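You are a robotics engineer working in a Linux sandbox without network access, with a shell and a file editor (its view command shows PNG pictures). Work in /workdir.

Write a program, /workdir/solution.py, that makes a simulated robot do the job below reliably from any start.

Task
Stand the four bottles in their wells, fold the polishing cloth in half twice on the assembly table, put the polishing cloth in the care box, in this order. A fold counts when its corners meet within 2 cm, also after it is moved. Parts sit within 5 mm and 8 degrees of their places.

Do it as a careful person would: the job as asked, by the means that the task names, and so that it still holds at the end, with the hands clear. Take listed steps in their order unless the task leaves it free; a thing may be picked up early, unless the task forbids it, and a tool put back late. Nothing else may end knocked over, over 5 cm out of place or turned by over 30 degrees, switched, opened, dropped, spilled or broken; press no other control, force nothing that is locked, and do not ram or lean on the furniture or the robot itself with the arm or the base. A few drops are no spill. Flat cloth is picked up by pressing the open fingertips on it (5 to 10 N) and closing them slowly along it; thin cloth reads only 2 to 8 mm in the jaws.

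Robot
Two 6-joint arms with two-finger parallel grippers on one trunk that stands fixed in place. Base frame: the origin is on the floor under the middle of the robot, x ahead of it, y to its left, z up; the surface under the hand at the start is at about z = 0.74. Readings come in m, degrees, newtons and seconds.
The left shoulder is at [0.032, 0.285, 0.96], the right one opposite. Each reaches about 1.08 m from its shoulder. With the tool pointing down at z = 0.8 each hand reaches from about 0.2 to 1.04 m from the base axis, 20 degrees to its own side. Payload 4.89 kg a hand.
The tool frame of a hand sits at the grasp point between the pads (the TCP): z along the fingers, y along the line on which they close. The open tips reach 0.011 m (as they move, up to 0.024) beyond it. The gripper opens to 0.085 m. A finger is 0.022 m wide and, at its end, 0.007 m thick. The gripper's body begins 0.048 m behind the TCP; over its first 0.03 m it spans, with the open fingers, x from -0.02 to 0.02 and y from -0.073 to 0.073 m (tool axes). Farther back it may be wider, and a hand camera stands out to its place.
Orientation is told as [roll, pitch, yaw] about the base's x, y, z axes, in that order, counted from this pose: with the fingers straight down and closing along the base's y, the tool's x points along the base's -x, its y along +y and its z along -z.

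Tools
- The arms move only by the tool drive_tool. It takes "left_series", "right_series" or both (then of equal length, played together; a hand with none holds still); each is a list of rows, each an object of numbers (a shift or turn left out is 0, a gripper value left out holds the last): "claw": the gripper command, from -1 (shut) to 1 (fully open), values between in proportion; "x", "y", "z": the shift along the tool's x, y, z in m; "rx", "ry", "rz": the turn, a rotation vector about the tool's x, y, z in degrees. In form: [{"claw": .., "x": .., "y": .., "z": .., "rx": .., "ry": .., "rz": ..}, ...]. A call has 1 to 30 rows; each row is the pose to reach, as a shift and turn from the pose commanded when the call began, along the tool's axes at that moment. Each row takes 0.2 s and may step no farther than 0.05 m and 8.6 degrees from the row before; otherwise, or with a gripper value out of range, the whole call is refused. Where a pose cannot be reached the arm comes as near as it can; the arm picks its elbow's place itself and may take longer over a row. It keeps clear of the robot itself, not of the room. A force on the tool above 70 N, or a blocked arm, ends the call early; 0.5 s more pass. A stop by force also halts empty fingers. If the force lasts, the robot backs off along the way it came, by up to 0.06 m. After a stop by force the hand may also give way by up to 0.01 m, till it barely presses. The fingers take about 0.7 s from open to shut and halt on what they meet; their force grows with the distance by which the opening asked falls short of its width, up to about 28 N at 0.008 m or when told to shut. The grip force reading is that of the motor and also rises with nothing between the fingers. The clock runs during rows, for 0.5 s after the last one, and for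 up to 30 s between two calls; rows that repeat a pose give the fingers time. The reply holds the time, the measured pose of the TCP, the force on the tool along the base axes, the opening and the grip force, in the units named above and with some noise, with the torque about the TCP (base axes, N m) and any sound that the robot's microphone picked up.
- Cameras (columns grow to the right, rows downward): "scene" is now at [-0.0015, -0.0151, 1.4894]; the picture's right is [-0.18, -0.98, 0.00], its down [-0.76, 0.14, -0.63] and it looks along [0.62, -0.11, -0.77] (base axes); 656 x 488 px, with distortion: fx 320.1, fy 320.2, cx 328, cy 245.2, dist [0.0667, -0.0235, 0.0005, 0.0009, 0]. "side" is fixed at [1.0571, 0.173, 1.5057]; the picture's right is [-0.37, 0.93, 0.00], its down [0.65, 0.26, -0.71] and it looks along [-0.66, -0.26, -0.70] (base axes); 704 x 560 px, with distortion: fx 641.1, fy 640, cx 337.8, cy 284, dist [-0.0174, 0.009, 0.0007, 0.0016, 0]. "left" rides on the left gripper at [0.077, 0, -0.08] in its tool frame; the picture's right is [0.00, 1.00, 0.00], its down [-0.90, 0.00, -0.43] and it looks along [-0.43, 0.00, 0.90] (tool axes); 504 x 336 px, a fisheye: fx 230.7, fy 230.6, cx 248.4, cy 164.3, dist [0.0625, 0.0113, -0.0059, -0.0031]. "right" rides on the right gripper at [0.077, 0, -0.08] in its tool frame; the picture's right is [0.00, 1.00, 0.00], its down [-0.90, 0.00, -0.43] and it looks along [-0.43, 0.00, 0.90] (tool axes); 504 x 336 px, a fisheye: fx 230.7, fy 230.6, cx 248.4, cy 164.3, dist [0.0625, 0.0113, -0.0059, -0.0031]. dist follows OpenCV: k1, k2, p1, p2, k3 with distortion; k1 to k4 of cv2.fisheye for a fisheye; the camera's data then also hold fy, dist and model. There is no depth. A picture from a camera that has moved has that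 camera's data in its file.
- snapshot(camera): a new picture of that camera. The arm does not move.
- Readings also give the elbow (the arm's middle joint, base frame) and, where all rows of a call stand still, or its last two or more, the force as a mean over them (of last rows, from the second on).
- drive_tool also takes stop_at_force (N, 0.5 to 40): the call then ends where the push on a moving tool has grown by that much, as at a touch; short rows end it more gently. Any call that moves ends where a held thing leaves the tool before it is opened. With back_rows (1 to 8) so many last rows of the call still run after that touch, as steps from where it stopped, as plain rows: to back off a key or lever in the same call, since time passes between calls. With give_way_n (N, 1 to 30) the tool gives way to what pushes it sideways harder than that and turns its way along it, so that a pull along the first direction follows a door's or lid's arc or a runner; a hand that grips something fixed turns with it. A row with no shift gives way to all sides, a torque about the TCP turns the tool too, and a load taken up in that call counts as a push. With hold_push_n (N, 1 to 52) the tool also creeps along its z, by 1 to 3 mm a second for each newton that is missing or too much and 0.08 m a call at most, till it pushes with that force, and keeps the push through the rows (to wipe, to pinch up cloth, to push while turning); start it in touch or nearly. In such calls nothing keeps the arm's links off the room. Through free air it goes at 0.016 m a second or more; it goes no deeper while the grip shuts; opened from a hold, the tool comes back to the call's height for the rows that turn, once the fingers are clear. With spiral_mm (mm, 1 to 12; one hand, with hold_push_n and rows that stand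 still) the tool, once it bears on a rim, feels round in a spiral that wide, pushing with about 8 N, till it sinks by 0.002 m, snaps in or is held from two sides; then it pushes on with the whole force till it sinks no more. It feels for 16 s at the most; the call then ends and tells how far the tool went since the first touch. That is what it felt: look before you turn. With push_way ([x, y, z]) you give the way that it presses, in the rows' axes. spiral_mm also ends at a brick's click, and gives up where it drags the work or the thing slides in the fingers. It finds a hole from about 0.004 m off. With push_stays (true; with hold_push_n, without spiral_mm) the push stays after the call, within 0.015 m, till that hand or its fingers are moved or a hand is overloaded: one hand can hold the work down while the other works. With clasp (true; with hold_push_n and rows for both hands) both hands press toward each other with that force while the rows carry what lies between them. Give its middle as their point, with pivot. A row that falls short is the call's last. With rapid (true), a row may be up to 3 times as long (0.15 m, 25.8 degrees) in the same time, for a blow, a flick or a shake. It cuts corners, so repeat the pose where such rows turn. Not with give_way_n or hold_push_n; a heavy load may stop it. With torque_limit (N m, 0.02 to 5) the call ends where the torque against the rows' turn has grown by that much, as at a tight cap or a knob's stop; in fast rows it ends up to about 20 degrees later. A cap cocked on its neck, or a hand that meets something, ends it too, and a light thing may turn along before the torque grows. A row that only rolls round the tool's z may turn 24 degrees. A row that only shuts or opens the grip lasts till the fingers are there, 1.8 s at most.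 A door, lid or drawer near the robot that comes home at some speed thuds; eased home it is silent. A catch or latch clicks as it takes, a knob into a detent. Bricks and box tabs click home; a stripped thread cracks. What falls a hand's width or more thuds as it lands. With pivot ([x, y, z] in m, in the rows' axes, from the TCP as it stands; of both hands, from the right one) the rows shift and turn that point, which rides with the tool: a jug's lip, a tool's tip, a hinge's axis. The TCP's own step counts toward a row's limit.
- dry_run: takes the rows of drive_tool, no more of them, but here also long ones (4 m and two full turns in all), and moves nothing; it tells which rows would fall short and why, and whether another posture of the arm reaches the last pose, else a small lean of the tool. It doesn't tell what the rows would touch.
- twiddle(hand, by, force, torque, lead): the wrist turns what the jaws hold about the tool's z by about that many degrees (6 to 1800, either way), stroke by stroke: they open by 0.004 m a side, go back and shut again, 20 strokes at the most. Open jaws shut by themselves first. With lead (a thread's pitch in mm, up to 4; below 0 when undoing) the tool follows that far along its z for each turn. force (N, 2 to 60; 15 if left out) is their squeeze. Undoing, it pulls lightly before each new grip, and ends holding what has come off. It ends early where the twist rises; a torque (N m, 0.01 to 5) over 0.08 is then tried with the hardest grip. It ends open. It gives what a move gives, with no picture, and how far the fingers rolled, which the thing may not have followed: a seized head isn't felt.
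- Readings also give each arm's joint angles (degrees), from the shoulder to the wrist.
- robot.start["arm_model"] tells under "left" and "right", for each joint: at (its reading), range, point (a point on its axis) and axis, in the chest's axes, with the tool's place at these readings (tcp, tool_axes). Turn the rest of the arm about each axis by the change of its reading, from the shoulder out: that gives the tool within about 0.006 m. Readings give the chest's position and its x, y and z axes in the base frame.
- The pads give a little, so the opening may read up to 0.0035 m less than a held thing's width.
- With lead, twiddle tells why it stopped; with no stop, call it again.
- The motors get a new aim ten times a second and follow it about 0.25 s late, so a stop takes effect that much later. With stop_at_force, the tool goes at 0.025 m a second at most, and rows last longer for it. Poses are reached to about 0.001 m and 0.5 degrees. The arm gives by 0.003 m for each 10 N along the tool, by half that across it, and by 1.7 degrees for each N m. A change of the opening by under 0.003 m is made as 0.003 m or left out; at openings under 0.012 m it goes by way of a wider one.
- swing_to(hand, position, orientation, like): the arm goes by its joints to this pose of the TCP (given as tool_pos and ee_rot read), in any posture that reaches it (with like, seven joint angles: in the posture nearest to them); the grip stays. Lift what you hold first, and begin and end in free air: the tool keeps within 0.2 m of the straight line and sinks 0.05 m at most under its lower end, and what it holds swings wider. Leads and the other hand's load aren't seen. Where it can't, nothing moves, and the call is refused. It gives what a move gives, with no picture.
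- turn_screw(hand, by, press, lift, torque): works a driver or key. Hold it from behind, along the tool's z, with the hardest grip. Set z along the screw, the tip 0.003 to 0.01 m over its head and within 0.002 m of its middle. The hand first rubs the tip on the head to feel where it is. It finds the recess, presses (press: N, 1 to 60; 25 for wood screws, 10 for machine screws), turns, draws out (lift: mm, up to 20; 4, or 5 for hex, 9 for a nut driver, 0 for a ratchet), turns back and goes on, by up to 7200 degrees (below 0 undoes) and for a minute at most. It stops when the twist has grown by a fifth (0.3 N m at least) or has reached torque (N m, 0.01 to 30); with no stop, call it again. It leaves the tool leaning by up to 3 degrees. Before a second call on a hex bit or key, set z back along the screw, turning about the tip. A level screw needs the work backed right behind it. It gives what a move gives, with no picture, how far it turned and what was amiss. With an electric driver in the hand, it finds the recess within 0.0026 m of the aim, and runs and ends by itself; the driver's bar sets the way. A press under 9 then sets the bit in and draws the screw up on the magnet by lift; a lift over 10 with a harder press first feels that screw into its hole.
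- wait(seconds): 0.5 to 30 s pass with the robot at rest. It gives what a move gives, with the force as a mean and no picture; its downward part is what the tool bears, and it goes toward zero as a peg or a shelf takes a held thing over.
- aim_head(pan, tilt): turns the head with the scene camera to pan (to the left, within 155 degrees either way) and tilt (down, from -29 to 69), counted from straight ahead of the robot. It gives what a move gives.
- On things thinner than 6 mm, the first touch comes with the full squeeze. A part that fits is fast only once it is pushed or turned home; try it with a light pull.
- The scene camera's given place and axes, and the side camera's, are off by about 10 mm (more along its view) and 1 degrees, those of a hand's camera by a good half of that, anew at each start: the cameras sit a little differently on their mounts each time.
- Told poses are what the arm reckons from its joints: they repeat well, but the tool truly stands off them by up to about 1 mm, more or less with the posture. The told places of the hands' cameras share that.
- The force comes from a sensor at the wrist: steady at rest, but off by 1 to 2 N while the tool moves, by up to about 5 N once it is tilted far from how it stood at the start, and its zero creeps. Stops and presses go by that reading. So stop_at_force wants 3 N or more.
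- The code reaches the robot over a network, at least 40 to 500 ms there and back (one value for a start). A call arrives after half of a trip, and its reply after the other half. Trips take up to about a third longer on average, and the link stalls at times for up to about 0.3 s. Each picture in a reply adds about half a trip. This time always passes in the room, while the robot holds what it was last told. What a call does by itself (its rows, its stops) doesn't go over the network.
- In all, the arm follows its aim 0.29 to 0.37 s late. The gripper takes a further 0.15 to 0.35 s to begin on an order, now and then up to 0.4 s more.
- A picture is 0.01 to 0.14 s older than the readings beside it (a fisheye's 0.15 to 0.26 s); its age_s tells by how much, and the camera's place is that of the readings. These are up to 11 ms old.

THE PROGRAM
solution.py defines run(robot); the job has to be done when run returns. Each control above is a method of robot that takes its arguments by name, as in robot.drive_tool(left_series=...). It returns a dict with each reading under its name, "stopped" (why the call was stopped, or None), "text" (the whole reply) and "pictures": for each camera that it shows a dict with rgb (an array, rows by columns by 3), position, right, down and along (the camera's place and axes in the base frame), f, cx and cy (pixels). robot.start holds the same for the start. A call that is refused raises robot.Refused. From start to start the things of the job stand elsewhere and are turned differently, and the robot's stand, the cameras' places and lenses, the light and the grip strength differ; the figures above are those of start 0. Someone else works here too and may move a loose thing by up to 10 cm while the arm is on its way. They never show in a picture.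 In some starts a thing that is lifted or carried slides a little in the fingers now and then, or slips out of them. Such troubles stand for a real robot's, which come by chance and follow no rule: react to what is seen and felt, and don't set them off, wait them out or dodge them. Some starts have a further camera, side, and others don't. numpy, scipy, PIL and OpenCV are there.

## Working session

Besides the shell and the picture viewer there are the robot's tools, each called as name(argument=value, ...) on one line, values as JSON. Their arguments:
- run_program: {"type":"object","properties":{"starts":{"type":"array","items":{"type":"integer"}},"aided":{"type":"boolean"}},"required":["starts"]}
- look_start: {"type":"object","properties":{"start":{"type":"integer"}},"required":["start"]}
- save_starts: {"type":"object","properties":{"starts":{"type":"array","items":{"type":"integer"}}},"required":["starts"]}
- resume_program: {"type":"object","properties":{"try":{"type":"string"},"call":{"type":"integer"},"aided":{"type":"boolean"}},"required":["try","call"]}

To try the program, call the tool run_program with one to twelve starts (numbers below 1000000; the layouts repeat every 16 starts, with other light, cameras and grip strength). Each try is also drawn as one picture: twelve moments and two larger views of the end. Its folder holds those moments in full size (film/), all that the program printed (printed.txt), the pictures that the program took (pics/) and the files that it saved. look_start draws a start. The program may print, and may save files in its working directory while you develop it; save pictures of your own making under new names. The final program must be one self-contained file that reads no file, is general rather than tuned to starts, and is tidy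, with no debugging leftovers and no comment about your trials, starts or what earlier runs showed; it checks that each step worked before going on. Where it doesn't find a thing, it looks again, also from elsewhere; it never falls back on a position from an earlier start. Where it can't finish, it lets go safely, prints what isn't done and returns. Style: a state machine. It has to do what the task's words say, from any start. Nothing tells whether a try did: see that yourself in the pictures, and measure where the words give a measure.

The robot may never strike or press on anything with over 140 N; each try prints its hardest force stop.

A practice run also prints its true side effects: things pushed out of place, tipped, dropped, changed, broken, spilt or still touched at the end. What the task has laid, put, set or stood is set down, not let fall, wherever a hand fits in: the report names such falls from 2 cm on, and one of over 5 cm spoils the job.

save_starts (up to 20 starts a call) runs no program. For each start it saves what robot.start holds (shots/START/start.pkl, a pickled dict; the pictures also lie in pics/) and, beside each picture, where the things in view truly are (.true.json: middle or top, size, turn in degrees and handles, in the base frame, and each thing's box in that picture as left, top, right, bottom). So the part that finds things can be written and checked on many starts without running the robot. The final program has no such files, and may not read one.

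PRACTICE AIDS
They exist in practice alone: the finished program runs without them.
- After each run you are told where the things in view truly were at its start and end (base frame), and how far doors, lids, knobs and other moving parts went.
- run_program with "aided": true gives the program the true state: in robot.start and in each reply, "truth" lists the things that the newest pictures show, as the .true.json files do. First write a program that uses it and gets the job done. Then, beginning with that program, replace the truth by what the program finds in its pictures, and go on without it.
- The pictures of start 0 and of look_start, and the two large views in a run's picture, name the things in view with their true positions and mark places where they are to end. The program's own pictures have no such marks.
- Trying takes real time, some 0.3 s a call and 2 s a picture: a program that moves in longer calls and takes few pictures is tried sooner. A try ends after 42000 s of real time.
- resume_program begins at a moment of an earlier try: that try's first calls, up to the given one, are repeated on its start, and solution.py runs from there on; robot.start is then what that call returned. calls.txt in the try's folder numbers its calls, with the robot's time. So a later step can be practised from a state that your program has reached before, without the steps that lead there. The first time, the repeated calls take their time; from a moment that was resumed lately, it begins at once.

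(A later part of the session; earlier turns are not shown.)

resume_program(try="040_start0", call=127, aided=true)

```text
start 0: the program ran to its end; ended at 247 s after 19 calls; force stops 0; side effects: none; picture: runs/048_start0/film.png
truly, at the start (base frame, m): sealer bottle middle [0.554, -0.173, 0.806], turned 78.0 degrees; cleaner bottle middle [0.687, -0.127, 0.814], turned -17.0 degrees; polish bottle middle [0.613, -0.171, 0.799], turned -77.0 degrees; filler bottle middle [0.471, -0.179, 0.793], turned 16.0 degrees; polishing cloth middle [0.538, 0.115, 0.765], its own corners [[0.608, 0.18, 0.744], [0.549, 0.093, 0.742], [0.456, 0.205, 0.744], [0.628, 0.05, 0.751]], 20% lying open; assembly table top [0.76, -0.14, 0.74], turned -90.0 degrees; care box top [0.534, -0.335, 0.756], turned -90.0 degrees; care box middle [0.57, -0.335, 0.774], turned -90.0 degrees; care kit board middle [0.57, -0.28, 0.746], turned -90.0 degrees
truly, at the end (base frame, m): sealer bottle middle [0.687, -0.253, 0.81], turned 118.0 degrees; cleaner bottle middle [0.687, -0.312, 0.818], turned -6.0 degrees; polish bottle middle [0.687, -0.371, 0.803], turned -87.0 degrees; filler bottle middle [0.687, -0.421, 0.797], turned 26.0 degrees; polishing cloth middle [0.533, -0.342, 0.769], its own corners [[0.44, -0.294, 0.777], [0.452, -0.273, 0.759], [0.451, -0.274, 0.765], [0.454, -0.27, 0.774]], 28% lying open; assembly table top [0.76, -0.14, 0.74], turned -90.0 degrees; care box top [0.534, -0.335, 0.756], turned -90.0 degrees; care box middle [0.57, -0.335, 0.774], turned -90.0 degrees; care kit board middle [0.57, -0.28, 0.746], turned -90.0 degrees; purple t-shirt middle [0.737, -0.708, 0.784], its own corners (two of the hem, then the upper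 outer ends) [[0.745, -0.802, 0.743], [0.719, -0.698, 0.742], [0.866, -0.789, 0.752], [0.678, -0.777, 0.741]], the middle of its top edge [0.769, -0.598, 0.745], 12% lying open
QUEUE h1d.q 16:07:46
[   30 real, t 215.6, call 4, pic 2] inspect_cloth 
    seen ('(449 102) (613 105) (617 262) (457 261)', array([164., 157., 160., 159.])) area 0.0263 errors [] stowed False CLOTH (450 246 26) (456 250 3) (455 250 9) (459 262 17) open 0.28 top 0.778
[   50 real, t 223.6, call 8, pic 4] stow_cloth 
      play {} r(544 112 39)F(0.1 0.4 -0.2)w54.3 
      play {} r(544 112 26)F(-0.8 -0.5 7.5)w54.7 
      play {} r(545 114 32)F(-2.1 2.6 14.8)w12.3 
    pinch call 13 pic 5 r(545 114 32)F(-2.1 2.6 14.8)w12.3 CLOTH (455 233 30) (458 238 3) (457 239 9) (461 249 18) open 0.24 top 0.784
    carry call 14 pic 5 r(546 -366 96)F(0.2 0.5 -0.4)w9.7 CLOTH (441 -295 38) (452 -274 19) (451 -275 25) (454 -271 34) open 0.21 top 0.839
    carry call 15 pic 5 r(547 -371 66)F(0.0 -0.3 0.7)w9.7 CLOTH (440 -295 38) (452 -274 19) (451 -275 25) (454 -271 34) open 0.23 top 0.810
  ==  c0-c1 [-12. -21.  18.] c3-c1 [ 2.  3. 15.] c2-c1 [-1. -1.  6.] max 28 CLOTH (440 -294 37) (452 -273 19) (451 -274 25) (454 -270 34) open 0.28 top 0.794
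[  255 real, t 244.5, call 17, pic 5] check_result 
    seen None area 0.0263 errors [] stowed False CLOTH (440 -294 37) (452 -273 19) (451 -274 25) (454 -270 34) open 0.28 top 0.794
END 16:12:01
```

```bash
cd /workdir && B="FOLDS=2; STOP=['finish']; Job.check_box=lambda self:(self.glide({LEFT: PARK[LEFT]}), self.stow_cloth)[1]; Job.check_box.__name__='check_box'"
L="PEELING=[(0.015,0.04,5),(0.05,0.085,30)]; STOWING=[(0.16,0.075,35),(0.09,0.075,35),(0.04,0.07,35),(0.0,0.06,30),(-0.03,0.042,20)]"
echo "$B; $L" > dev/queue/h2a.q; echo "$B; $L" > dev/queue/h2b.q
```

```text
(no output)
```

resume_program(try="039_start0", call=127, aided=true)

```text
start 0: the program ran to its end; ended at 242 s after 19 calls; force stops 0; side effects: none; picture: runs/049_start0/film.png
truly, at the start (base frame, m): sealer bottle middle [0.554, -0.173, 0.806], turned 78.0 degrees; cleaner bottle middle [0.687, -0.127, 0.814], turned -17.0 degrees; polish bottle middle [0.613, -0.171, 0.799], turned -77.0 degrees; filler bottle middle [0.471, -0.179, 0.793], turned 16.0 degrees; polishing cloth middle [0.538, 0.115, 0.765], its own corners [[0.608, 0.18, 0.744], [0.549, 0.093, 0.742], [0.456, 0.205, 0.744], [0.628, 0.05, 0.751]], 20% lying open; assembly table top [0.76, -0.14, 0.74], turned -90.0 degrees; care box top [0.534, -0.335, 0.756], turned -90.0 degrees; care box middle [0.57, -0.335, 0.774], turned -90.0 degrees; care kit board middle [0.57, -0.28, 0.746], turned -90.0 degrees
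truly, at the end (base frame, m): sealer bottle middle [0.687, -0.253, 0.81], turned 118.0 degrees; cleaner bottle middle [0.687, -0.312, 0.818], turned -6.0 degrees; polish bottle middle [0.687, -0.371, 0.803], turned -87.0 degrees; filler bottle middle [0.687, -0.421, 0.797], turned 26.0 degrees; polishing cloth middle [0.529, -0.335, 0.769], its own corners [[0.448, -0.26, 0.776], [0.449, -0.266, 0.759], [0.455, -0.26, 0.764], [0.459, -0.248, 0.771]], 26% lying open; assembly table top [0.76, -0.14, 0.74], turned -90.0 degrees; care box top [0.534, -0.335, 0.756], turned -90.0 degrees; care box middle [0.57, -0.335, 0.774], turned -90.0 degrees; care kit board middle [0.57, -0.28, 0.746], turned -90.0 degrees; purple t-shirt middle [0.737, -0.708, 0.784], its own corners (two of the hem, then the upper outer ends) [[0.745, -0.802, 0.743], [0.719, -0.698, 0.742], [0.866, -0.789, 0.752], [0.678, -0.777, 0.741]], the middle of its top edge [0.769, -0.598, 0.745], 12% lying open
QUEUE h2a.q 16:13:40
[   36 real, t 211.5, call 4, pic 2] inspect_cloth 
    seen ('(452 99) (614 103) (613 263) (453 261)', array([161., 160., 160., 163.])) area 0.0254 errors [] stowed False CLOTH (458 253 22) (449 245 3) (456 254 8) (459 261 14) open 0.27 top 0.784
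[   62 real, t 219.7, call 8, pic 4] stow_cloth 
      play {} r(533 112 39)F(0.4 0.8 -0.2)w54.3 
      play {} r(533 112 26)F(-1.4 -0.6 6.7)w54.7 
      play {} r(535 112 32)F(1.6 -2.9 15.6)w14.8 
    pinch call 13 pic 5 r(535 112 32)F(1.6 -2.9 15.6)w14.8 CLOTH (460 240 23) (451 234 3) (458 242 8) (460 249 15) open 0.25 top 0.784
    carry call 14 pic 5 r(532 -364 83)F(-0.3 0.7 -0.7)w9.7 CLOTH (448 -260 37) (449 -266 19) (455 -261 24) (459 -249 31) open 0.21 top 0.834
    carry call 15 pic 5 r(532 -371 65)F(-0.6 0.4 0.3)w9.1 CLOTH (448 -260 37) (449 -266 19) (455 -261 24) (459 -249 31) open 0.22 top 0.817
  ==  c0-c1 [-1.  6. 17.] c3-c1 [10. 18. 12.] c2-c1 [6. 6. 5.] max 21 CLOTH (448 -260 36) (449 -266 19) (455 -260 24) (459 -248 31) open 0.26 top 0.797
[  300 real, t 239.8, call 17, pic 5] check_result 
    seen ('(449 -413) (611 -409) (607 -253) (444 -254)', array([162., 156., 163., 159.])) area 0.0254 errors [] stowed True CLOTH (448 -260 36) (449 -266 19) (455 -260 24) (459 -248 31) open 0.26 top 0.797
END 16:18:39
```

resume_program(try="040_start0", call=127, aided=true)

```text
start 0: the program ran to its end; ended at 247 s after 19 calls; force stops 0; side effects: none; picture: runs/050_start0/film.png
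truly, at the start (base frame, m): sealer bottle middle [0.554, -0.173, 0.806], turned 78.0 degrees; cleaner bottle middle [0.687, -0.127, 0.814], turned -17.0 degrees; polish bottle middle [0.613, -0.171, 0.799], turned -77.0 degrees; filler bottle middle [0.471, -0.179, 0.793], turned 16.0 degrees; polishing cloth middle [0.538, 0.115, 0.765], its own corners [[0.608, 0.18, 0.744], [0.549, 0.093, 0.742], [0.456, 0.205, 0.744], [0.628, 0.05, 0.751]], 20% lying open; assembly table top [0.76, -0.14, 0.74], turned -90.0 degrees; care box top [0.534, -0.335, 0.756], turned -90.0 degrees; care box middle [0.57, -0.335, 0.774], turned -90.0 degrees; care kit board middle [0.57, -0.28, 0.746], turned -90.0 degrees
truly, at the end (base frame, m): sealer bottle middle [0.687, -0.253, 0.81], turned 118.0 degrees; cleaner bottle middle [0.687, -0.312, 0.818], turned -6.0 degrees; polish bottle middle [0.687, -0.371, 0.803], turned -87.0 degrees; filler bottle middle [0.687, -0.421, 0.797], turned 26.0 degrees; polishing cloth middle [0.526, -0.345, 0.769], its own corners [[0.433, -0.285, 0.777], [0.443, -0.281, 0.759], [0.443, -0.283, 0.765], [0.445, -0.27, 0.772]], 26% lying open; assembly table top [0.76, -0.14, 0.74], turned -90.0 degrees; care box top [0.534, -0.335, 0.756], turned -90.0 degrees; care box middle [0.57, -0.335, 0.774], turned -90.0 degrees; care kit board middle [0.57, -0.28, 0.746], turned -90.0 degrees; purple t-shirt middle [0.737, -0.708, 0.784], its own corners (two of the hem, then the upper outer ends) [[0.745, -0.802, 0.743], [0.719, -0.698, 0.742], [0.866, -0.789, 0.752], [0.678, -0.777, 0.741]], the middle of its top edge [0.769, -0.598, 0.745], 12% lying open
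QUEUE h2b.q 16:19:47
[   35 real, t 215.6, call 4, pic 2] inspect_cloth 
    seen ('(449 102) (614 105) (617 262) (457 261)', array([164., 157., 160., 159.])) area 0.0263 errors [] stowed False CLOTH (450 246 26) (456 250 3) (455 250 9) (459 262 17) open 0.28 top 0.778
[   58 real, t 223.7, call 8, pic 4] stow_cloth 
      play {} r(530 112 39)F(0.1 0.4 -0.3)w54.3 
      play {} r(530 112 27)F(-1.3 -0.7 7.1)w54.7 
      play {} r(530 114 31)F(0.5 3.5 13.3)w14.1 
    pinch call 13 pic 5 r(530 114 31)F(0.5 3.5 13.3)w14.1 CLOTH (452 231 28) (457 235 3) (456 236 9) (460 247 17) open 0.24 top 0.785
    carry call 14 pic 5 r(531 -363 85)F(-0.5 0.5 -0.9)w9.7 CLOTH (433 -286 37) (443 -281 19) (444 -283 25) (445 -270 32) open 0.21 top 0.837
    carry call 15 pic 5 r(531 -371 66)F(-0.1 0.3 0.0)w9.7 CLOTH (433 -286 37) (443 -281 19) (443 -283 25) (445 -270 32) open 0.22 top 0.817
  ==  c0-c1 [-10.  -4.  18.] c3-c1 [ 2. 11. 13.] c2-c1 [ 0. -2.  6.] max 19 CLOTH (433 -285 37) (443 -281 19) (443 -283 25) (445 -270 32) open 0.26 top 0.796
[  298 real, t 244.0, call 17, pic 5] check_result 
    seen ('(451 -432) (616 -408) (597 -255) (428 -282)', array([166., 154., 171., 152.])) area 0.0263 errors [] stowed True CLOTH (433 -285 37) (443 -281 19) (443 -283 25) (445 -270 32) open 0.26 top 0.796
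END 16:24:41
```

```bash
cd /workdir && cat src/40_bottles.py; grep -v "^      play" runs/015_start0/printed.txt | cut -c1-260 | head -60
```

```text
# ---------------------------------------------------------------- finding bottles

CAP_RADIUS, CAP_HEIGHT, SHOULDER = 0.012, 0.014, 0.010


class Kind:
    def __init__(self, name, colour, diameter, height):
        self.name, self.colour, self.radius, self.height = name, colour, diameter / 2, height
        r, neck = self.radius, height - CAP_HEIGHT
        profile = [(r - 0.001, 0.0), (r, 0.0015), (r, neck - SHOULDER),
                   (r - 0.25 * (r - CAP_RADIUS), neck - 0.55 * SHOULDER), (CAP_RADIUS, neck)]
        self.body = np.vstack([drum(radius, (z, z), count=28)[:28] for radius, z in profile])
        self.cap = drum(CAP_RADIUS, (neck, height), count=20)


KINDS = [Kind("cleaner", "white", 0.0502, 0.124), Kind("sealer", "teal", 0.0412, 0.109),
         Kind("polish", "orange", 0.0342, 0.094), Kind("filler", "grey", 0.0282, 0.082)]


class Bottle:
    """A bottle's pose: the middle of its foot, and its axis from there toward the cap."""

    def __init__(self, kind, foot, axis, match=0.0):
        self.kind, self.foot, self.axis, self.match = kind, np.array(foot, float), unit(axis), match

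    def along(self, distance):
        return self.foot + self.axis * distance

    @property
    def middle(self):
        return self.along(self.kind.height / 2)

    @property
    def tilt(self):
        return angle(self.axis, UP)

    def place(self, points):
        return self.foot + points @ frame_about(self.axis).T

    def moved(self, rotation, shift):
        return Bottle(self.kind, rotation @ self.foot + shift, rotation @ self.axis, self.match)

    def distance(self, points):
        """Signed distance from the bottle's surface."""
        offset = points - self.foot
        z = offset @ self.axis
        r = np.linalg.norm(offset - z[..., None] * self.axis, axis=-1)
        neck, top = self.kind.height - CAP_HEIGHT, self.kind.height
        return np.minimum(corner_distance(r - self.kind.radius, np.abs(z - neck / 2) - neck / 2),
                          corner_distance(r - CAP_RADIUS, np.abs(z - top / 2) - top / 2))


def corner_distance(*beyond):
    beyond = np.stack(beyond, -1)
    return np.linalg.norm(np.maximum(beyond, 0), axis=-1) + np.minimum(beyond.max(-1), 0)


def silhouette_mask(lens, bottles, grow=2):
    mask = np.zeros(lens.size[::-1], np.uint8)
    for bottle in bottles:
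        for part in (bottle.kind.body, bottle.kind.cap):
            uv = np.clip(lens.project(bottle.place(part)), -2000, 2000)
            cv2.fillConvexPoly(mask, cv2.convexHull(np.round(uv).astype(np.int32)), 1)
    return cv2.dilate(mask, np.ones((2 * grow + 1,) * 2, np.uint8)) > 0


class Evidence:
    """What each pixel of a shot says for (+) or against (-) its being the body or the cap of a kind."""

    def __init__(self, shot, kind, others=()):
        own, black, green = shot.colour(kind.colour), shot.colour("black"), shot.colour("green")
        self.lens, self.rgb = shot.lens, shot.rgb
        self.known = shot.known * ~silhouette_mask(shot.lens, others)
        self.own = own * self.known
        self.body = (2 * own - 1 + (1 - own) * (1.0 * black + 0.7 * green)) * self.known
        self.cap = (2 * black - 1 + (1 - black) * green) * self.known


class Patch:
    """An undistorted cut-out of the evidence, in which sums over outlines are quick to take."""

    def __init__(self, evidence, target, radius):
        self.place = evidence.lens.place
        self.axes = frame_about(target - self.place)
        half = min(radius / np.linalg.norm(target - self.place), 1.5)
        self.half = int(min(1.3 * evidence.lens.focal[0] * half, 200))
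        self.focal = self.half / half
        v, u = (np.indices((2 * self.half + 1,) * 2) - self.half) / self.focal
        uv = evidence.lens.project(self.place + np.stack([u, v, np.ones_like(u)], -1) @ self.axes.T)
        layers = sample(np.dstack([evidence.body, evidence.cap, evidence.known, evidence.own]), uv)
        self.sums = (np.cumsum(layers, axis=1) - layers / 2).astype(np.float32)
        self.pixel = (evidence.lens.focal[0] / self.focal) ** 2

    def outline(self, points):
        c = (points - self.place) @ self.axes
        uv = c[:, :2] / np.maximum(c[:, 2:], 0.01) * self.focal + self.half
        return cv2.convexHull(uv.astype(np.float32))[:, 0]

    def within(self, outline):
        """The sums of the four layers over a convex outline, by Green's theorem."""
        if outline is None or len(outline) < 3:
            return np.zeros(4)
        ring = np.vstack([outline, outline[:1]])
        run = np.r_[0, np.cumsum(np.hypot(*np.diff(ring, axis=0).T))]
        marks = np.linspace(0, run[-1], 241)
        u, v = np.interp(marks, run, ring[:, 0]), np.interp(marks, run, ring[:, 1])
        mid = np.stack([u[1:] + u[:-1], v[1:] + v[:-1]], -1)[None].astype(np.float32) / 2
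        values = cv2.remap(self.sums, mid, None, cv2.INTER_LINEAR, borderMode=cv2.BORDER_REPLICATE)[0]
        sense = np.sign(u[:-1] @ np.diff(v) - v[:-1] @ np.diff(u))
        return sense * self.pixel * (np.diff(v) @ values)

    def score(self, bottle):
        """The evidence for this pose, and the number of seen pixels that it covers."""
        body, cap = self.outline(bottle.place(bottle.kind.body)), self.outline(bottle.place(bottle.kind.cap))
        both = cv2.intersectConvexConvex(body, cap)[1]
        b, c, o = self.within(body), self.within(cap), self.within(None if both is None else both[:, 0])
        cap_in_front = (self.place - bottle.along(bottle.kind.height - CAP_HEIGHT)) @ bottle.axis > 0
        return b[0] + c[1] - o[0 if cap_in_front else 1], b[2] + c[2] - o[2]

    def spill(self, bottle):
        """The bottle's own colour in a band around its body, and the seen size of that band."""
        centre = np.array([0, 0, bottle.kind.height / 2])
        wide = centre + (bottle.kind.body - centre) * [1.45, 1.45, 1.15]
        sums = self.within(self.outline(bottle.place(wide))) - self.within(self.outline(bottle.place(bottle.kind.body)))
        return sums[3], sums[2]


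def climb(gain, steps, smallest):
    """Maximise gain by a pattern search from zero, with these first steps."""
    x, steps = np.zeros(len(steps)), np.array(steps, float)
    best, scale = gain(x), 1.0
    for _ in range(120):
        before = x.copy()
        for i in range(len(x)):
            for sign in (1, -1):
                trial = x.copy()
                trial[i] += sign * scale * steps[i]
                value = gain(trial)
                if value > best:
                    x, best = trial, value
                    break
        if np.array_equal(x, before):
            scale /= 2
            if scale < smallest:
                break
            continue
        while (value := gain(2 * x - before)) > best:
            before, x, best = x, 2 * x - before, value
    return x


def varied(guess, shifts, turns, x):
    """The guess, shifted along the shifts and turned about the turns by the amounts x."""
    shifts, turns = np.reshape(shifts, (-1, 3)), np.reshape(turns, (-1, 3))
    axis = unit(guess.axis + np.cross(x[len(shifts):] @ turns, guess.axis))
    return Bottle(guess.kind, guess.middle + x[:len(shifts)] @ shifts - axis * guess.kind.height / 2, axis)


def rate_bottle(evidence, bottle, patches=None):
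    """Set the bottle's match: near 1 where body and cap show as they should and nothing like them beside."""
    kind = bottle.kind
    patches = patches or [Patch(e, bottle.middle, kind.height / 2 + 0.03) for e in evidence]
    score, seen = np.sum([patch.score(bottle) for patch in patches], 0)
    spill, band = np.sum([patch.spill(bottle) for patch in patches], 0)
    _, cap, cap_seen, _ = np.sum([patch.within(patch.outline(bottle.place(kind.cap))) for patch in patches], 0)
    whole = min(2 * kind.radius * kind.height * (e.lens.focal[0] / np.linalg.norm(bottle.middle - e.lens.place)) ** 2
                for e in evidence)
    bottle.match = (score / max(seen, 0.45 * whole) - max(0.0, spill / max(band, 1.0) - 0.2)
                    + 0.4 * min(0.0, (cap + 10) / (cap_seen + 20)))
    return bottle


def fit_bottle(evidence, guess, shifts, turns, smallest=0.2):
    """The pose near the guess that covers the most evidence, shifting and turning only as allowed."""
    patches = [Patch(e, guess.middle, guess.kind.height / 2 + 0.04) for e in evidence]

    def gain(x):
        bottle = varied(guess, shifts, turns, x)
        return sum(patch.score(bottle)[0] for patch in patches) - 1e4 * (x[:len(shifts)] ** 2).sum()

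    x = climb(gain, [0.003] * len(shifts) + [0.06] * len(turns), smallest)
    return rate_bottle(evidence, varied(guess, shifts, turns, x), patches)


def contour(bottle, eye):
    """Points and normals, in the bottle's own axes, of the edges that an eye sees of it."""
    kind, frame = bottle.kind, frame_about(bottle.axis)
    eye = (eye - bottle.foot) @ frame
    neck = kind.height - CAP_HEIGHT
    points, normals = [], []
    sides = [(kind.radius, z) for z in np.linspace(0.004, neck - SHOULDER - 0.003, 22)]
    for r, z in sides + [(CAP_RADIUS, neck + 0.004), (CAP_RADIUS, neck + 0.007), (CAP_RADIUS, neck + 0.01)]:
        if np.hypot(*eye[:2]) > 1.2 * r:
            for sign in (1, -1):
                out = heading(bearing(eye) + sign * math.degrees(math.acos(r / np.hypot(*eye[:2]))))
                points.append(r * out + z * UP)
                normals.append(out)
    for r, z, end in ((kind.radius - 0.0004, 0.0004, -1), (CAP_RADIUS - 0.0003, kind.height - 0.0003, 1),
                      (kind.radius, neck - SHOULDER, 0)):
        for a in range(0, 360, 10):
            out = heading(a)
            normal = unit(np.cross(np.cross(UP, out), r * out + z * UP - eye))
            normal *= np.sign(normal @ (out + end * UP))
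            if normal @ out > 0 and (normal[2] * end > 0 if end else 0 < normal[2] < 0.35):
                points.append(r * out + z * UP)
                normals.append(normal)
    for a in range(-50, 51, 10):
        out = heading(bearing(eye) + a)
        if eye[2] > neck - 0.01 and np.hypot(*eye[:2]) > 0.04:
            normal = unit(np.cross(np.cross(UP, out), CAP_RADIUS * out + neck * UP - eye))
            points.append(CAP_RADIUS * out + neck * UP)
            normals.append(-normal * np.sign(normal[2]))
    if not points:
        return np.zeros((0, 3)), np.zeros((0, 3))
    points, normals = np.array(points), np.array(normals)
    toward = (eye - points) / np.linalg.norm(eye - points, axis=1)[:, None]
    sight = points[:, None] + toward[:, None] * np.arange(0.004, 0.06, 0.004)[None, :, None]
    clear = Bottle(kind, np.zeros(3), UP).distance(sight).min(1) > -0.002
    return points[clear] @ frame.T, normals[clear] @ frame.T


def colour_edges(rgb, known, uv, normal, span):
    """Where, within span pixels along each normal, the colour changes most steeply, and how strongly."""
    offsets = np.arange(-span - 2, span + 2.01, 0.25)
    line = uv[:, None] + offsets[None, :, None] * normal[:, None]
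    slope = np.linalg.norm(ndimage.gaussian_filter1d(sample(rgb, line), 3, axis=1, order=1), axis=2)
    slope = slope[:, 6:-6] * (1 - 0.3 * (offsets[6:-6] / span) ** 2)
    best, rows = slope.argmax(1), np.arange(len(uv))
    inner = np.clip(best, 1, slope.shape[1] - 2)
    a, b, c = slope[rows, inner - 1], slope[rows, inner], slope[rows, inner + 1]
    fine = np.clip(0.5 * (a - c) / np.minimum(a - 2 * b + c, -1e-9), -1, 1)
    whole = (sample(known, line).min(1) > 0.9) & (best == inner)
    return offsets[inner + 6] + 0.25 * fine, np.where(whole, b, 0.0)


def edge_marks(view, bottle, span):
    """The bottle's contour points, the edges found near them, the weighted normals there, and which are seen."""
    points, normals = contour(bottle, view.lens.place)
    if not len(points):
        return points, np.zeros((0, 2)), np.zeros((0, 2)), np.zeros(0, bool)
    uv = view.lens.project(bottle.foot + points)
    out = view.lens.project(bottle.foot + points + 1e-4 * normals) - uv
    out /= np.maximum(np.linalg.norm(out, axis=1), 1e-9)[:, None]
    offset, strength = colour_edges(view.rgb, view.known, uv, out, span)
    rim = (np.abs(normals @ bottle.axis) > 0.3) & (sample(ndimage.minimum_filter(view.known, 9), uv) > 0.9)
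    return points, uv + offset[:, None] * out, out * ramp(strength, 0.8, 3.0)[:, None], rim


def sharpen_bottle(views, guess, shifts, turns, spread=(0.004, 0.1)):
    """Move the guess, as allowed, till its contour lies on the edges in the pictures."""
    spread = np.array([spread[0]] * len(shifts) + [spread[1]] * len(turns))
    x = np.zeros(len(spread))
    for span in (3.0, 2.0, 1.5):
        bottle = varied(guess, shifts, turns, x)
        marks = [edge_marks(view, bottle, span) for view in views]

        def misfit(y):
            now = varied(guess, shifts, turns, y)
            swing = turn_onto(bottle.axis, now.axis)
            return np.concatenate([((view.lens.project(now.foot + points @ swing.T) - edge) * out).sum(1)
                                   for view, (points, edge, out, _) in zip(views, marks)] + [y / spread])

        x = least_squares(misfit, x, loss="cauchy", f_scale=0.5, x_scale=spread, max_nfev=25).x
    return varied(guess, shifts, turns, x)


def rim_support(view, bottle):
    """The share of the bottle's seen rims that lie on edges, at the end where it is the lower."""
    points, edge, out, rim = edge_marks(view, bottle, 2.0)
    near = np.linalg.norm(view.lens.project(bottle.foot + points) - edge, axis=1) < 1.3
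    on_edge, upper = near * np.linalg.norm(out, axis=1), points @ bottle.axis > bottle.kind.height / 2
    return min([on_edge[rim & end].mean() for end in (upper, ~upper) if (rim & end).sum() > 2], default=0.0)


def find_held(view, guess):
    """A held bottle's pose in the tool frame: near the guess or, if it has slid, wherever its rims show."""
    shifts, turns = np.eye(3)[[0, 2]], np.eye(3)[[1]]
    held = sharpen_bottle([view], guess, shifts, turns, (0.0003, 0.003))
    held.match = rim_support(view, held)
    if held.match > 0.7:
        return held
    points, normals = contour(guess, view.lens.place)
    rim = np.abs(normals @ guess.axis) > 0.3
    weight = np.where(rim, 1.0, 0.4)
    soft = cv2.GaussianBlur(view.rgb, (0, 0), 1.0)
    tries = []
    for degrees in range(-40, 41, 2):
        swing = turn(turns[0], degrees)
        slides = np.array([swing @ (a * guess.axis + b * np.cross(turns[0], guess.axis))
                           for a in np.arange(-0.035, 0.0151, 0.001) for b in np.arange(-0.01, 0.0101, 0.002)])
        moved = (guess.foot + points) @ swing.T + slides[:, None]
        inner, outer = (view.lens.project(moved + side * normals @ swing.T) for side in (-0.0008, 0.0008))
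        step = np.linalg.norm(sample(soft, outer) - sample(soft, inner), axis=2)
        seen = np.minimum(sample(view.known, outer), sample(view.known, inner))
        value = (seen * ramp(step, 4, 20) + 0.3 * (1 - seen)) @ weight / weight.sum()
        value -= 0.002 * abs(degrees) + 2 * np.linalg.norm(slides, axis=1)
        tries.append((value.max(), guess.moved(swing, slides[value.argmax()])))
    for _, bottle in sorted(tries, key=lambda t: -t[0])[:3]:
        bottle = sharpen_bottle([view], bottle, shifts, turns, (0.001, 0.01))
        bottle.match = rim_support(view, bottle)
        if bottle.match > max(0.6, held.match + 0.15):
            held = bottle
    return held


def settle_bottle(evidence, guess):
    """Refine a resting bottle: upright, level or, where that fits clearly better, at a slant."""
    shifts = np.eye(3)[:2] if len(evidence) < 2 else np.eye(3)
    axis, turns = (UP, []) if guess.tilt < 45 else (unit(guess.axis * [1, 1, 0]), [UP])
    plain = Bottle(guess.kind, guess.middle - axis * guess.kind.height / 2, axis)
    plain = rate_bottle(evidence, sharpen_bottle(evidence, fit_bottle(evidence, plain, shifts, turns), shifts, turns))
    if len(evidence) < 2:
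        return plain
    turns = frame_about(plain.axis).T[:2]
    start = plain if plain.match > 0.7 else fit_bottle(evidence, guess, shifts, turns)
    slanted = rate_bottle(evidence, sharpen_bottle(evidence, start, shifts, turns))
    return slanted if slanted.match > plain.match + 0.03 and angle(slanted.axis, plain.axis) > 4 else plain


def find_bottle(shots, kind, room):
    """Search the shots for the bottle of this kind, standing or lying anywhere on the table."""
    evidence = [Evidence(shot, kind, room.others(kind)) for shot in shots]
    grid = Grid((0.65, -0.1), (0.5, 0.75), 0.006)
    floor = room.support(grid.points(TABLE))
    r, h = kind.radius, kind.height
    hint = sum(sample(e.own, e.lens.project(grid.points(z))) for e in evidence for z in (TABLE + r, TABLE + h / 2))
    hint = ndimage.maximum_filter(ndimage.uniform_filter(hint, 3), 7) > 0.5
    hint &= np.isfinite(floor) & (sum(np.linalg.norm(grid.points(TABLE) - e.lens.place, axis=-1) < 0.65
                                      for e in evidence) >= 2)
    if not hint.any():
        return None
    spots = grid.points(0.0)[hint] + floor[hint][:, None] * UP
    body = np.vstack([drum(0.8 * r, (0.004, h - 0.028), 0.02, 6), [[0, 0, 0.3 * h]]])
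    cap = drum(0.006, (h - 0.009, h - 0.003), count=3)
    tries = []
    for axis in [UP] + [heading(a) for a in range(0, 360, 15)]:
        feet = spots if axis[2] else spots + r * UP - axis * h / 2
        frame, value = frame_about(axis), 0.0
        for e in evidence:
            value = value + sample(e.body, e.lens.project(feet[:, None] + body @ frame.T)).mean(1) \
                + 0.4 * sample(e.cap, e.lens.project(feet[:, None] + cap @ frame.T)).mean(1)
        if not axis[2]:
            value = np.where(room.box.distance(feet + axis * h / 2) > 0.3 * r, value, -np.inf)
        tries += [(value[i], Bottle(kind, feet[i], axis)) for i in np.argsort(-value)[:40] if value[i] > 0]
    starts = []
    for _, bottle in sorted(tries, key=lambda t: -t[0]):
        alike = [b for b in starts if (b.tilt < 45) == (bottle.tilt < 45)]
        if len(alike) < 3 and all(np.linalg.norm(b.middle - bottle.middle) > 0.03 or angle(b.axis, bottle.axis) > 60
                                  for b in alike):
            starts.append(bottle)
    fits = [fit_bottle(evidence, b, np.eye(3)[:2], [UP] if b.tilt > 45 else [], 0.3) for b in starts]
    fits = [settle_bottle(evidence, b) for b in sorted(fits, key=lambda b: -b.match)[:2] if b.match > 0.2]
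    return max((b for b in fits if b.match > 0.45 and room.can_rest(b)), key=lambda b: b.match, default=None)
[    0 real, t   0.0, call 0, pic 0] calibrate 
[   27 real, t   7.4, call 4, pic 2] survey 
   box [ 0.6863 -0.3357  0.    ] 0.0 | cleaner [ 0.687  -0.1272  0.8127] t0 m0.62 | sealer [ 0.554  -0.1733  0.8045] t0 m0.66 | polish [ 0.6129 -0.1713  0.7975] t0 m0.70 | filler [ 0.4712 -0.1794  0.7906] t0 m0.70
[   64 real, t  13.9, call 10, pic 5] choose_bottle 
    cleaner slant 0 merit 0.041 w 0.072 [ 0.687  -0.1272  0.8367] [ 0.  0. 75.]
[   65 real, t  13.9, call 10, pic 5] take_bottle cleaner
    hold pic 7 found-planned [-1.5  0.   2.2] 0.0 deg m0.85  w 0.0492 ('err', array([-0.3, -1.4, -1.2]), 0, 0.1)
[  149 real, t  34.8, call 17, pic 7] insert_bottle cleaner
    hold pic 8 found-planned [-1.2  0.   1.9] 0.0 deg m0.85  w 0.0492 ('err', array([-0.2, -1.2, -0.4]), 0, 0.2)
[  215 real, t  46.7, call 25, pic 9] check_well 
     m0.91
[  218 real, t  46.7, call 26, pic 10] choose_bottle cleaner
    sealer slant 0 merit 0.040 w 0.063 [ 0.554  -0.1733  0.821 ] [ 0.  0. 45.]
[  218 real, t  46.7, call 26, pic 10] take_bottle sealer
    hold pic 12 found-planned [-0.9  0.   0. ] 0.9 deg m0.90  w 0.0405 ('err', array([-0.6,  0.1, -1.9]), 0, 0.2)
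[  279 real, t  59.3, call 33, pic 12] insert_bottle sealer
    hold pic 13 found-planned [-1.5  0.   2. ] 0.0 deg m0.82  w 0.0405 ('err', array([-0.4, -0.1, -2.5]), 0, 0.1)
[  357 real, t  72.4, call 41, pic 14] check_well 
     m0.82
[  359 real, t  72.4, call 42, pic 15] choose_bottle sealer
    polish slant 0 merit 0.041 w 0.056 [ 0.6129 -0.1713  0.8085] [ 0.  0. 75.]
[  360 real, t  72.4, call 42, pic 15] take_bottle polish
    hold pic 17 found-planned [-1.6  0.   0. ] 1.0 deg m1.00  w 0.0333 ('err', array([-0.4, -0.9, -1.8]), 0, 0.4)
[  412 real, t  83.5, call 49, pic 17] insert_bottle polish
    hold pic 18 found-planned [-1.4  0.  -0. ] 0.9 deg m1.00  w 0.0333 ('err', array([-0.5, -1.5, -1.7]), 0, 0.2)
[  491 real, t  97.0, call 57, pic 19] check_well 
     m0.71
[  494 real, t  97.0, call 58, pic 20] choose_bottle polish
    filler slant 0 merit 0.041 w 0.050 [ 0.4712 -0.1794  0.8076] [ 0.  0. 75.]
[  494 real, t  97.0, call 58, pic 20] take_bottle filler
    hold pic 22 found-planned [ 1.   0.  -5.8] 3.0 deg m1.00 ADOPTED w 0.0289 ('err', array([-1.1, -3.4,  2.5]), 0, 2.6)
[  547 real, t 108.2, call 65, pic 22] insert_bottle filler
    hold pic 23 found-planned [ 1.4  0.  -5.9] 2.8 deg m0.88  w 0.0289 ('err', array([-0.7, -3.2,  2.4]), 3, 0.3)
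[  618 real, t 123.0, call 73, pic 24] check_well 
     m0.71
[  620 real, t 123.0, call 74, pic 25] choose_bottle filler
[  620 real, t 123.0, call 74, pic 25] find_cloth 
[  636 real, t 126.8, call 77, pic 27] inspect_cloth 
    seen None area 0.0176 errors [] stowed False CLOTH (608 180 4) (549 93 2) (456 205 4) (628 50 11) open 0.20 top 0.823
[  653 real, t 130.9, call 80, pic 29] spread_cloth 
    pinch call 87 pic 31 | l [0.4631 0.1894 0.7638] F[-1.  -0.7  7.9] w0.0036 | r [0.611  0.0613 0.764 ] F[-1.3 -0.7  5.3] w0.0029 CLOTH (608 180 3) (549 93 2) (457 208 6) (629 52 11) open 0.19 top 0.823
    carry call 88 pic 31 | l [0.3604 0.2064 1.0903] F[-0.1  1.  -0.2] w0.0036 | r [0.3598 0.012  1.0918] F[ 0.2  0.5 -0.5] w0.0029 CLOTH (309 -31 74) (275 215 87) (360 226 332) (360 -8 338) open 0.17 top 1.113
    carry call 90 pic 31 | l [0.7151 0.236  0.772 ] F[-0.1 -0.7 -0.1] w0.0036 | r [ 0.7149 -0.0171  0.7713] F[-0.3  1.1 -0.4] w0.0029 CLOTH (449 -60 3) (444 263 3) (715 256 15) (715 -37 18) open 0.81 top 0.795
    release call 92 pic 31  CLOTH (448 -60 3) (443 263 3) (756 272 3) (756 -44 3) open 0.99 top 0.748
    span (np.float64(0.2515087871228359), "stopped in row 8 (left hand): the force on the tool changed by as much as was asked; the commanded pose now lies on the row's line, as far along as the tool got")
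[  840 real, t 153.2, call 92, pic 31] inspect_cloth 
    seen ('(451 -56) (758 -43) (760 276) (446 263)', array([307., 318., 314., 319.])) area 0.0978 errors [0.] stowed False CLOTH (448 -60 3) (443 263 3) (756 272 3) (756 -44 3) open 0.99 top 0.748
[  851 real, t 155.9, call 95, pic 33] first_fold 
    pinch call 101 pic 35 | l [0.7498 0.2285 0.7664] F[-2.2 -1.1  7.8] w0.0032 | r [0.7498 0.001  0.7663] F[-2.9  0.6 10.1] w0.0044 CLOTH (456 -55 3) (454 266 3) (753 274 18) (757 -34 12) open 0.95 top 0.764
    carry call 102 pic 35 | l [0.6149 0.2187 0.8699] F[ 0.2 -0.3  0.4] w0.0029 | r [ 0.6173 -0.0079  0.8695] F[ 0.1  1.3 -0.7] w0.0044 CLOTH (454 -56 3) (454 266 3) (619 265 121) (614 -43 116) open 0.60 top 0.867
    carry call 105 pic 37 | l [0.4891 0.2133 0.7803] F[ 1.3 -1.5 -0.2] w0.0029 | r [ 0.4879 -0.0151  0.78  ] F[ 0.3  2.4 -0.3] w0.0044 CLOTH (440 -55 3) (455 265 3) (485 260 33) (481 -49 25) open 0.51 top 0.776
    release call 107 pic 37  CLOTH (440 -55 3) (455 265 3) (471 262 10) (456 -51 15) open 0.51 top 0.762
    lower [array([456., 267.]), array([455., -55.])]
[ 1028 real, t 171.5, call 107, pic 37] inspect_cloth 
    seen ('(443 -52) (602 -49) (619 267) (457 266)', array([159., 317., 161., 318.])) area 0.0500 errors [  0.   1.   8.  13. -22.] stowed False CLOTH (440 -55 3) (455 265 3) (471 262 10) (456 -51 15) open 0.51 top 0.762
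[ 1038 real, t 173.4, call 110, pic 39] second_fold 
    pinch call 116 pic 40 | l [0.5314 0.2488 0.7672] F[-0.1 -1.5 13.3] w0.0116 CLOTH (440 -36 3) (468 283 3) (486 261 45) (455 -33 15) open 0.50 top 0.785
    carry call 117 pic 40 | l [0.5245 0.1151 0.8696] F[ 0.4  0.5 -1.3] w0.0101 CLOTH (440 -36 3) (470 158 103) (475 109 143) (455 -33 15) open 0.31 top 0.883
    carry call 119 pic 41 | l [0.5178 0.0004 0.7872] F[0.7 1.  0.2] w0.0101 CLOTH (439 -39 3) (457 41 31) (469 -4 62) (454 -37 13) open 0.26 top 0.811
    release call 121 pic 41  CLOTH (439 -39 3) (439 -23 25) (457 -39 14) (453 -37 9) open 0.27 top 0.782
```

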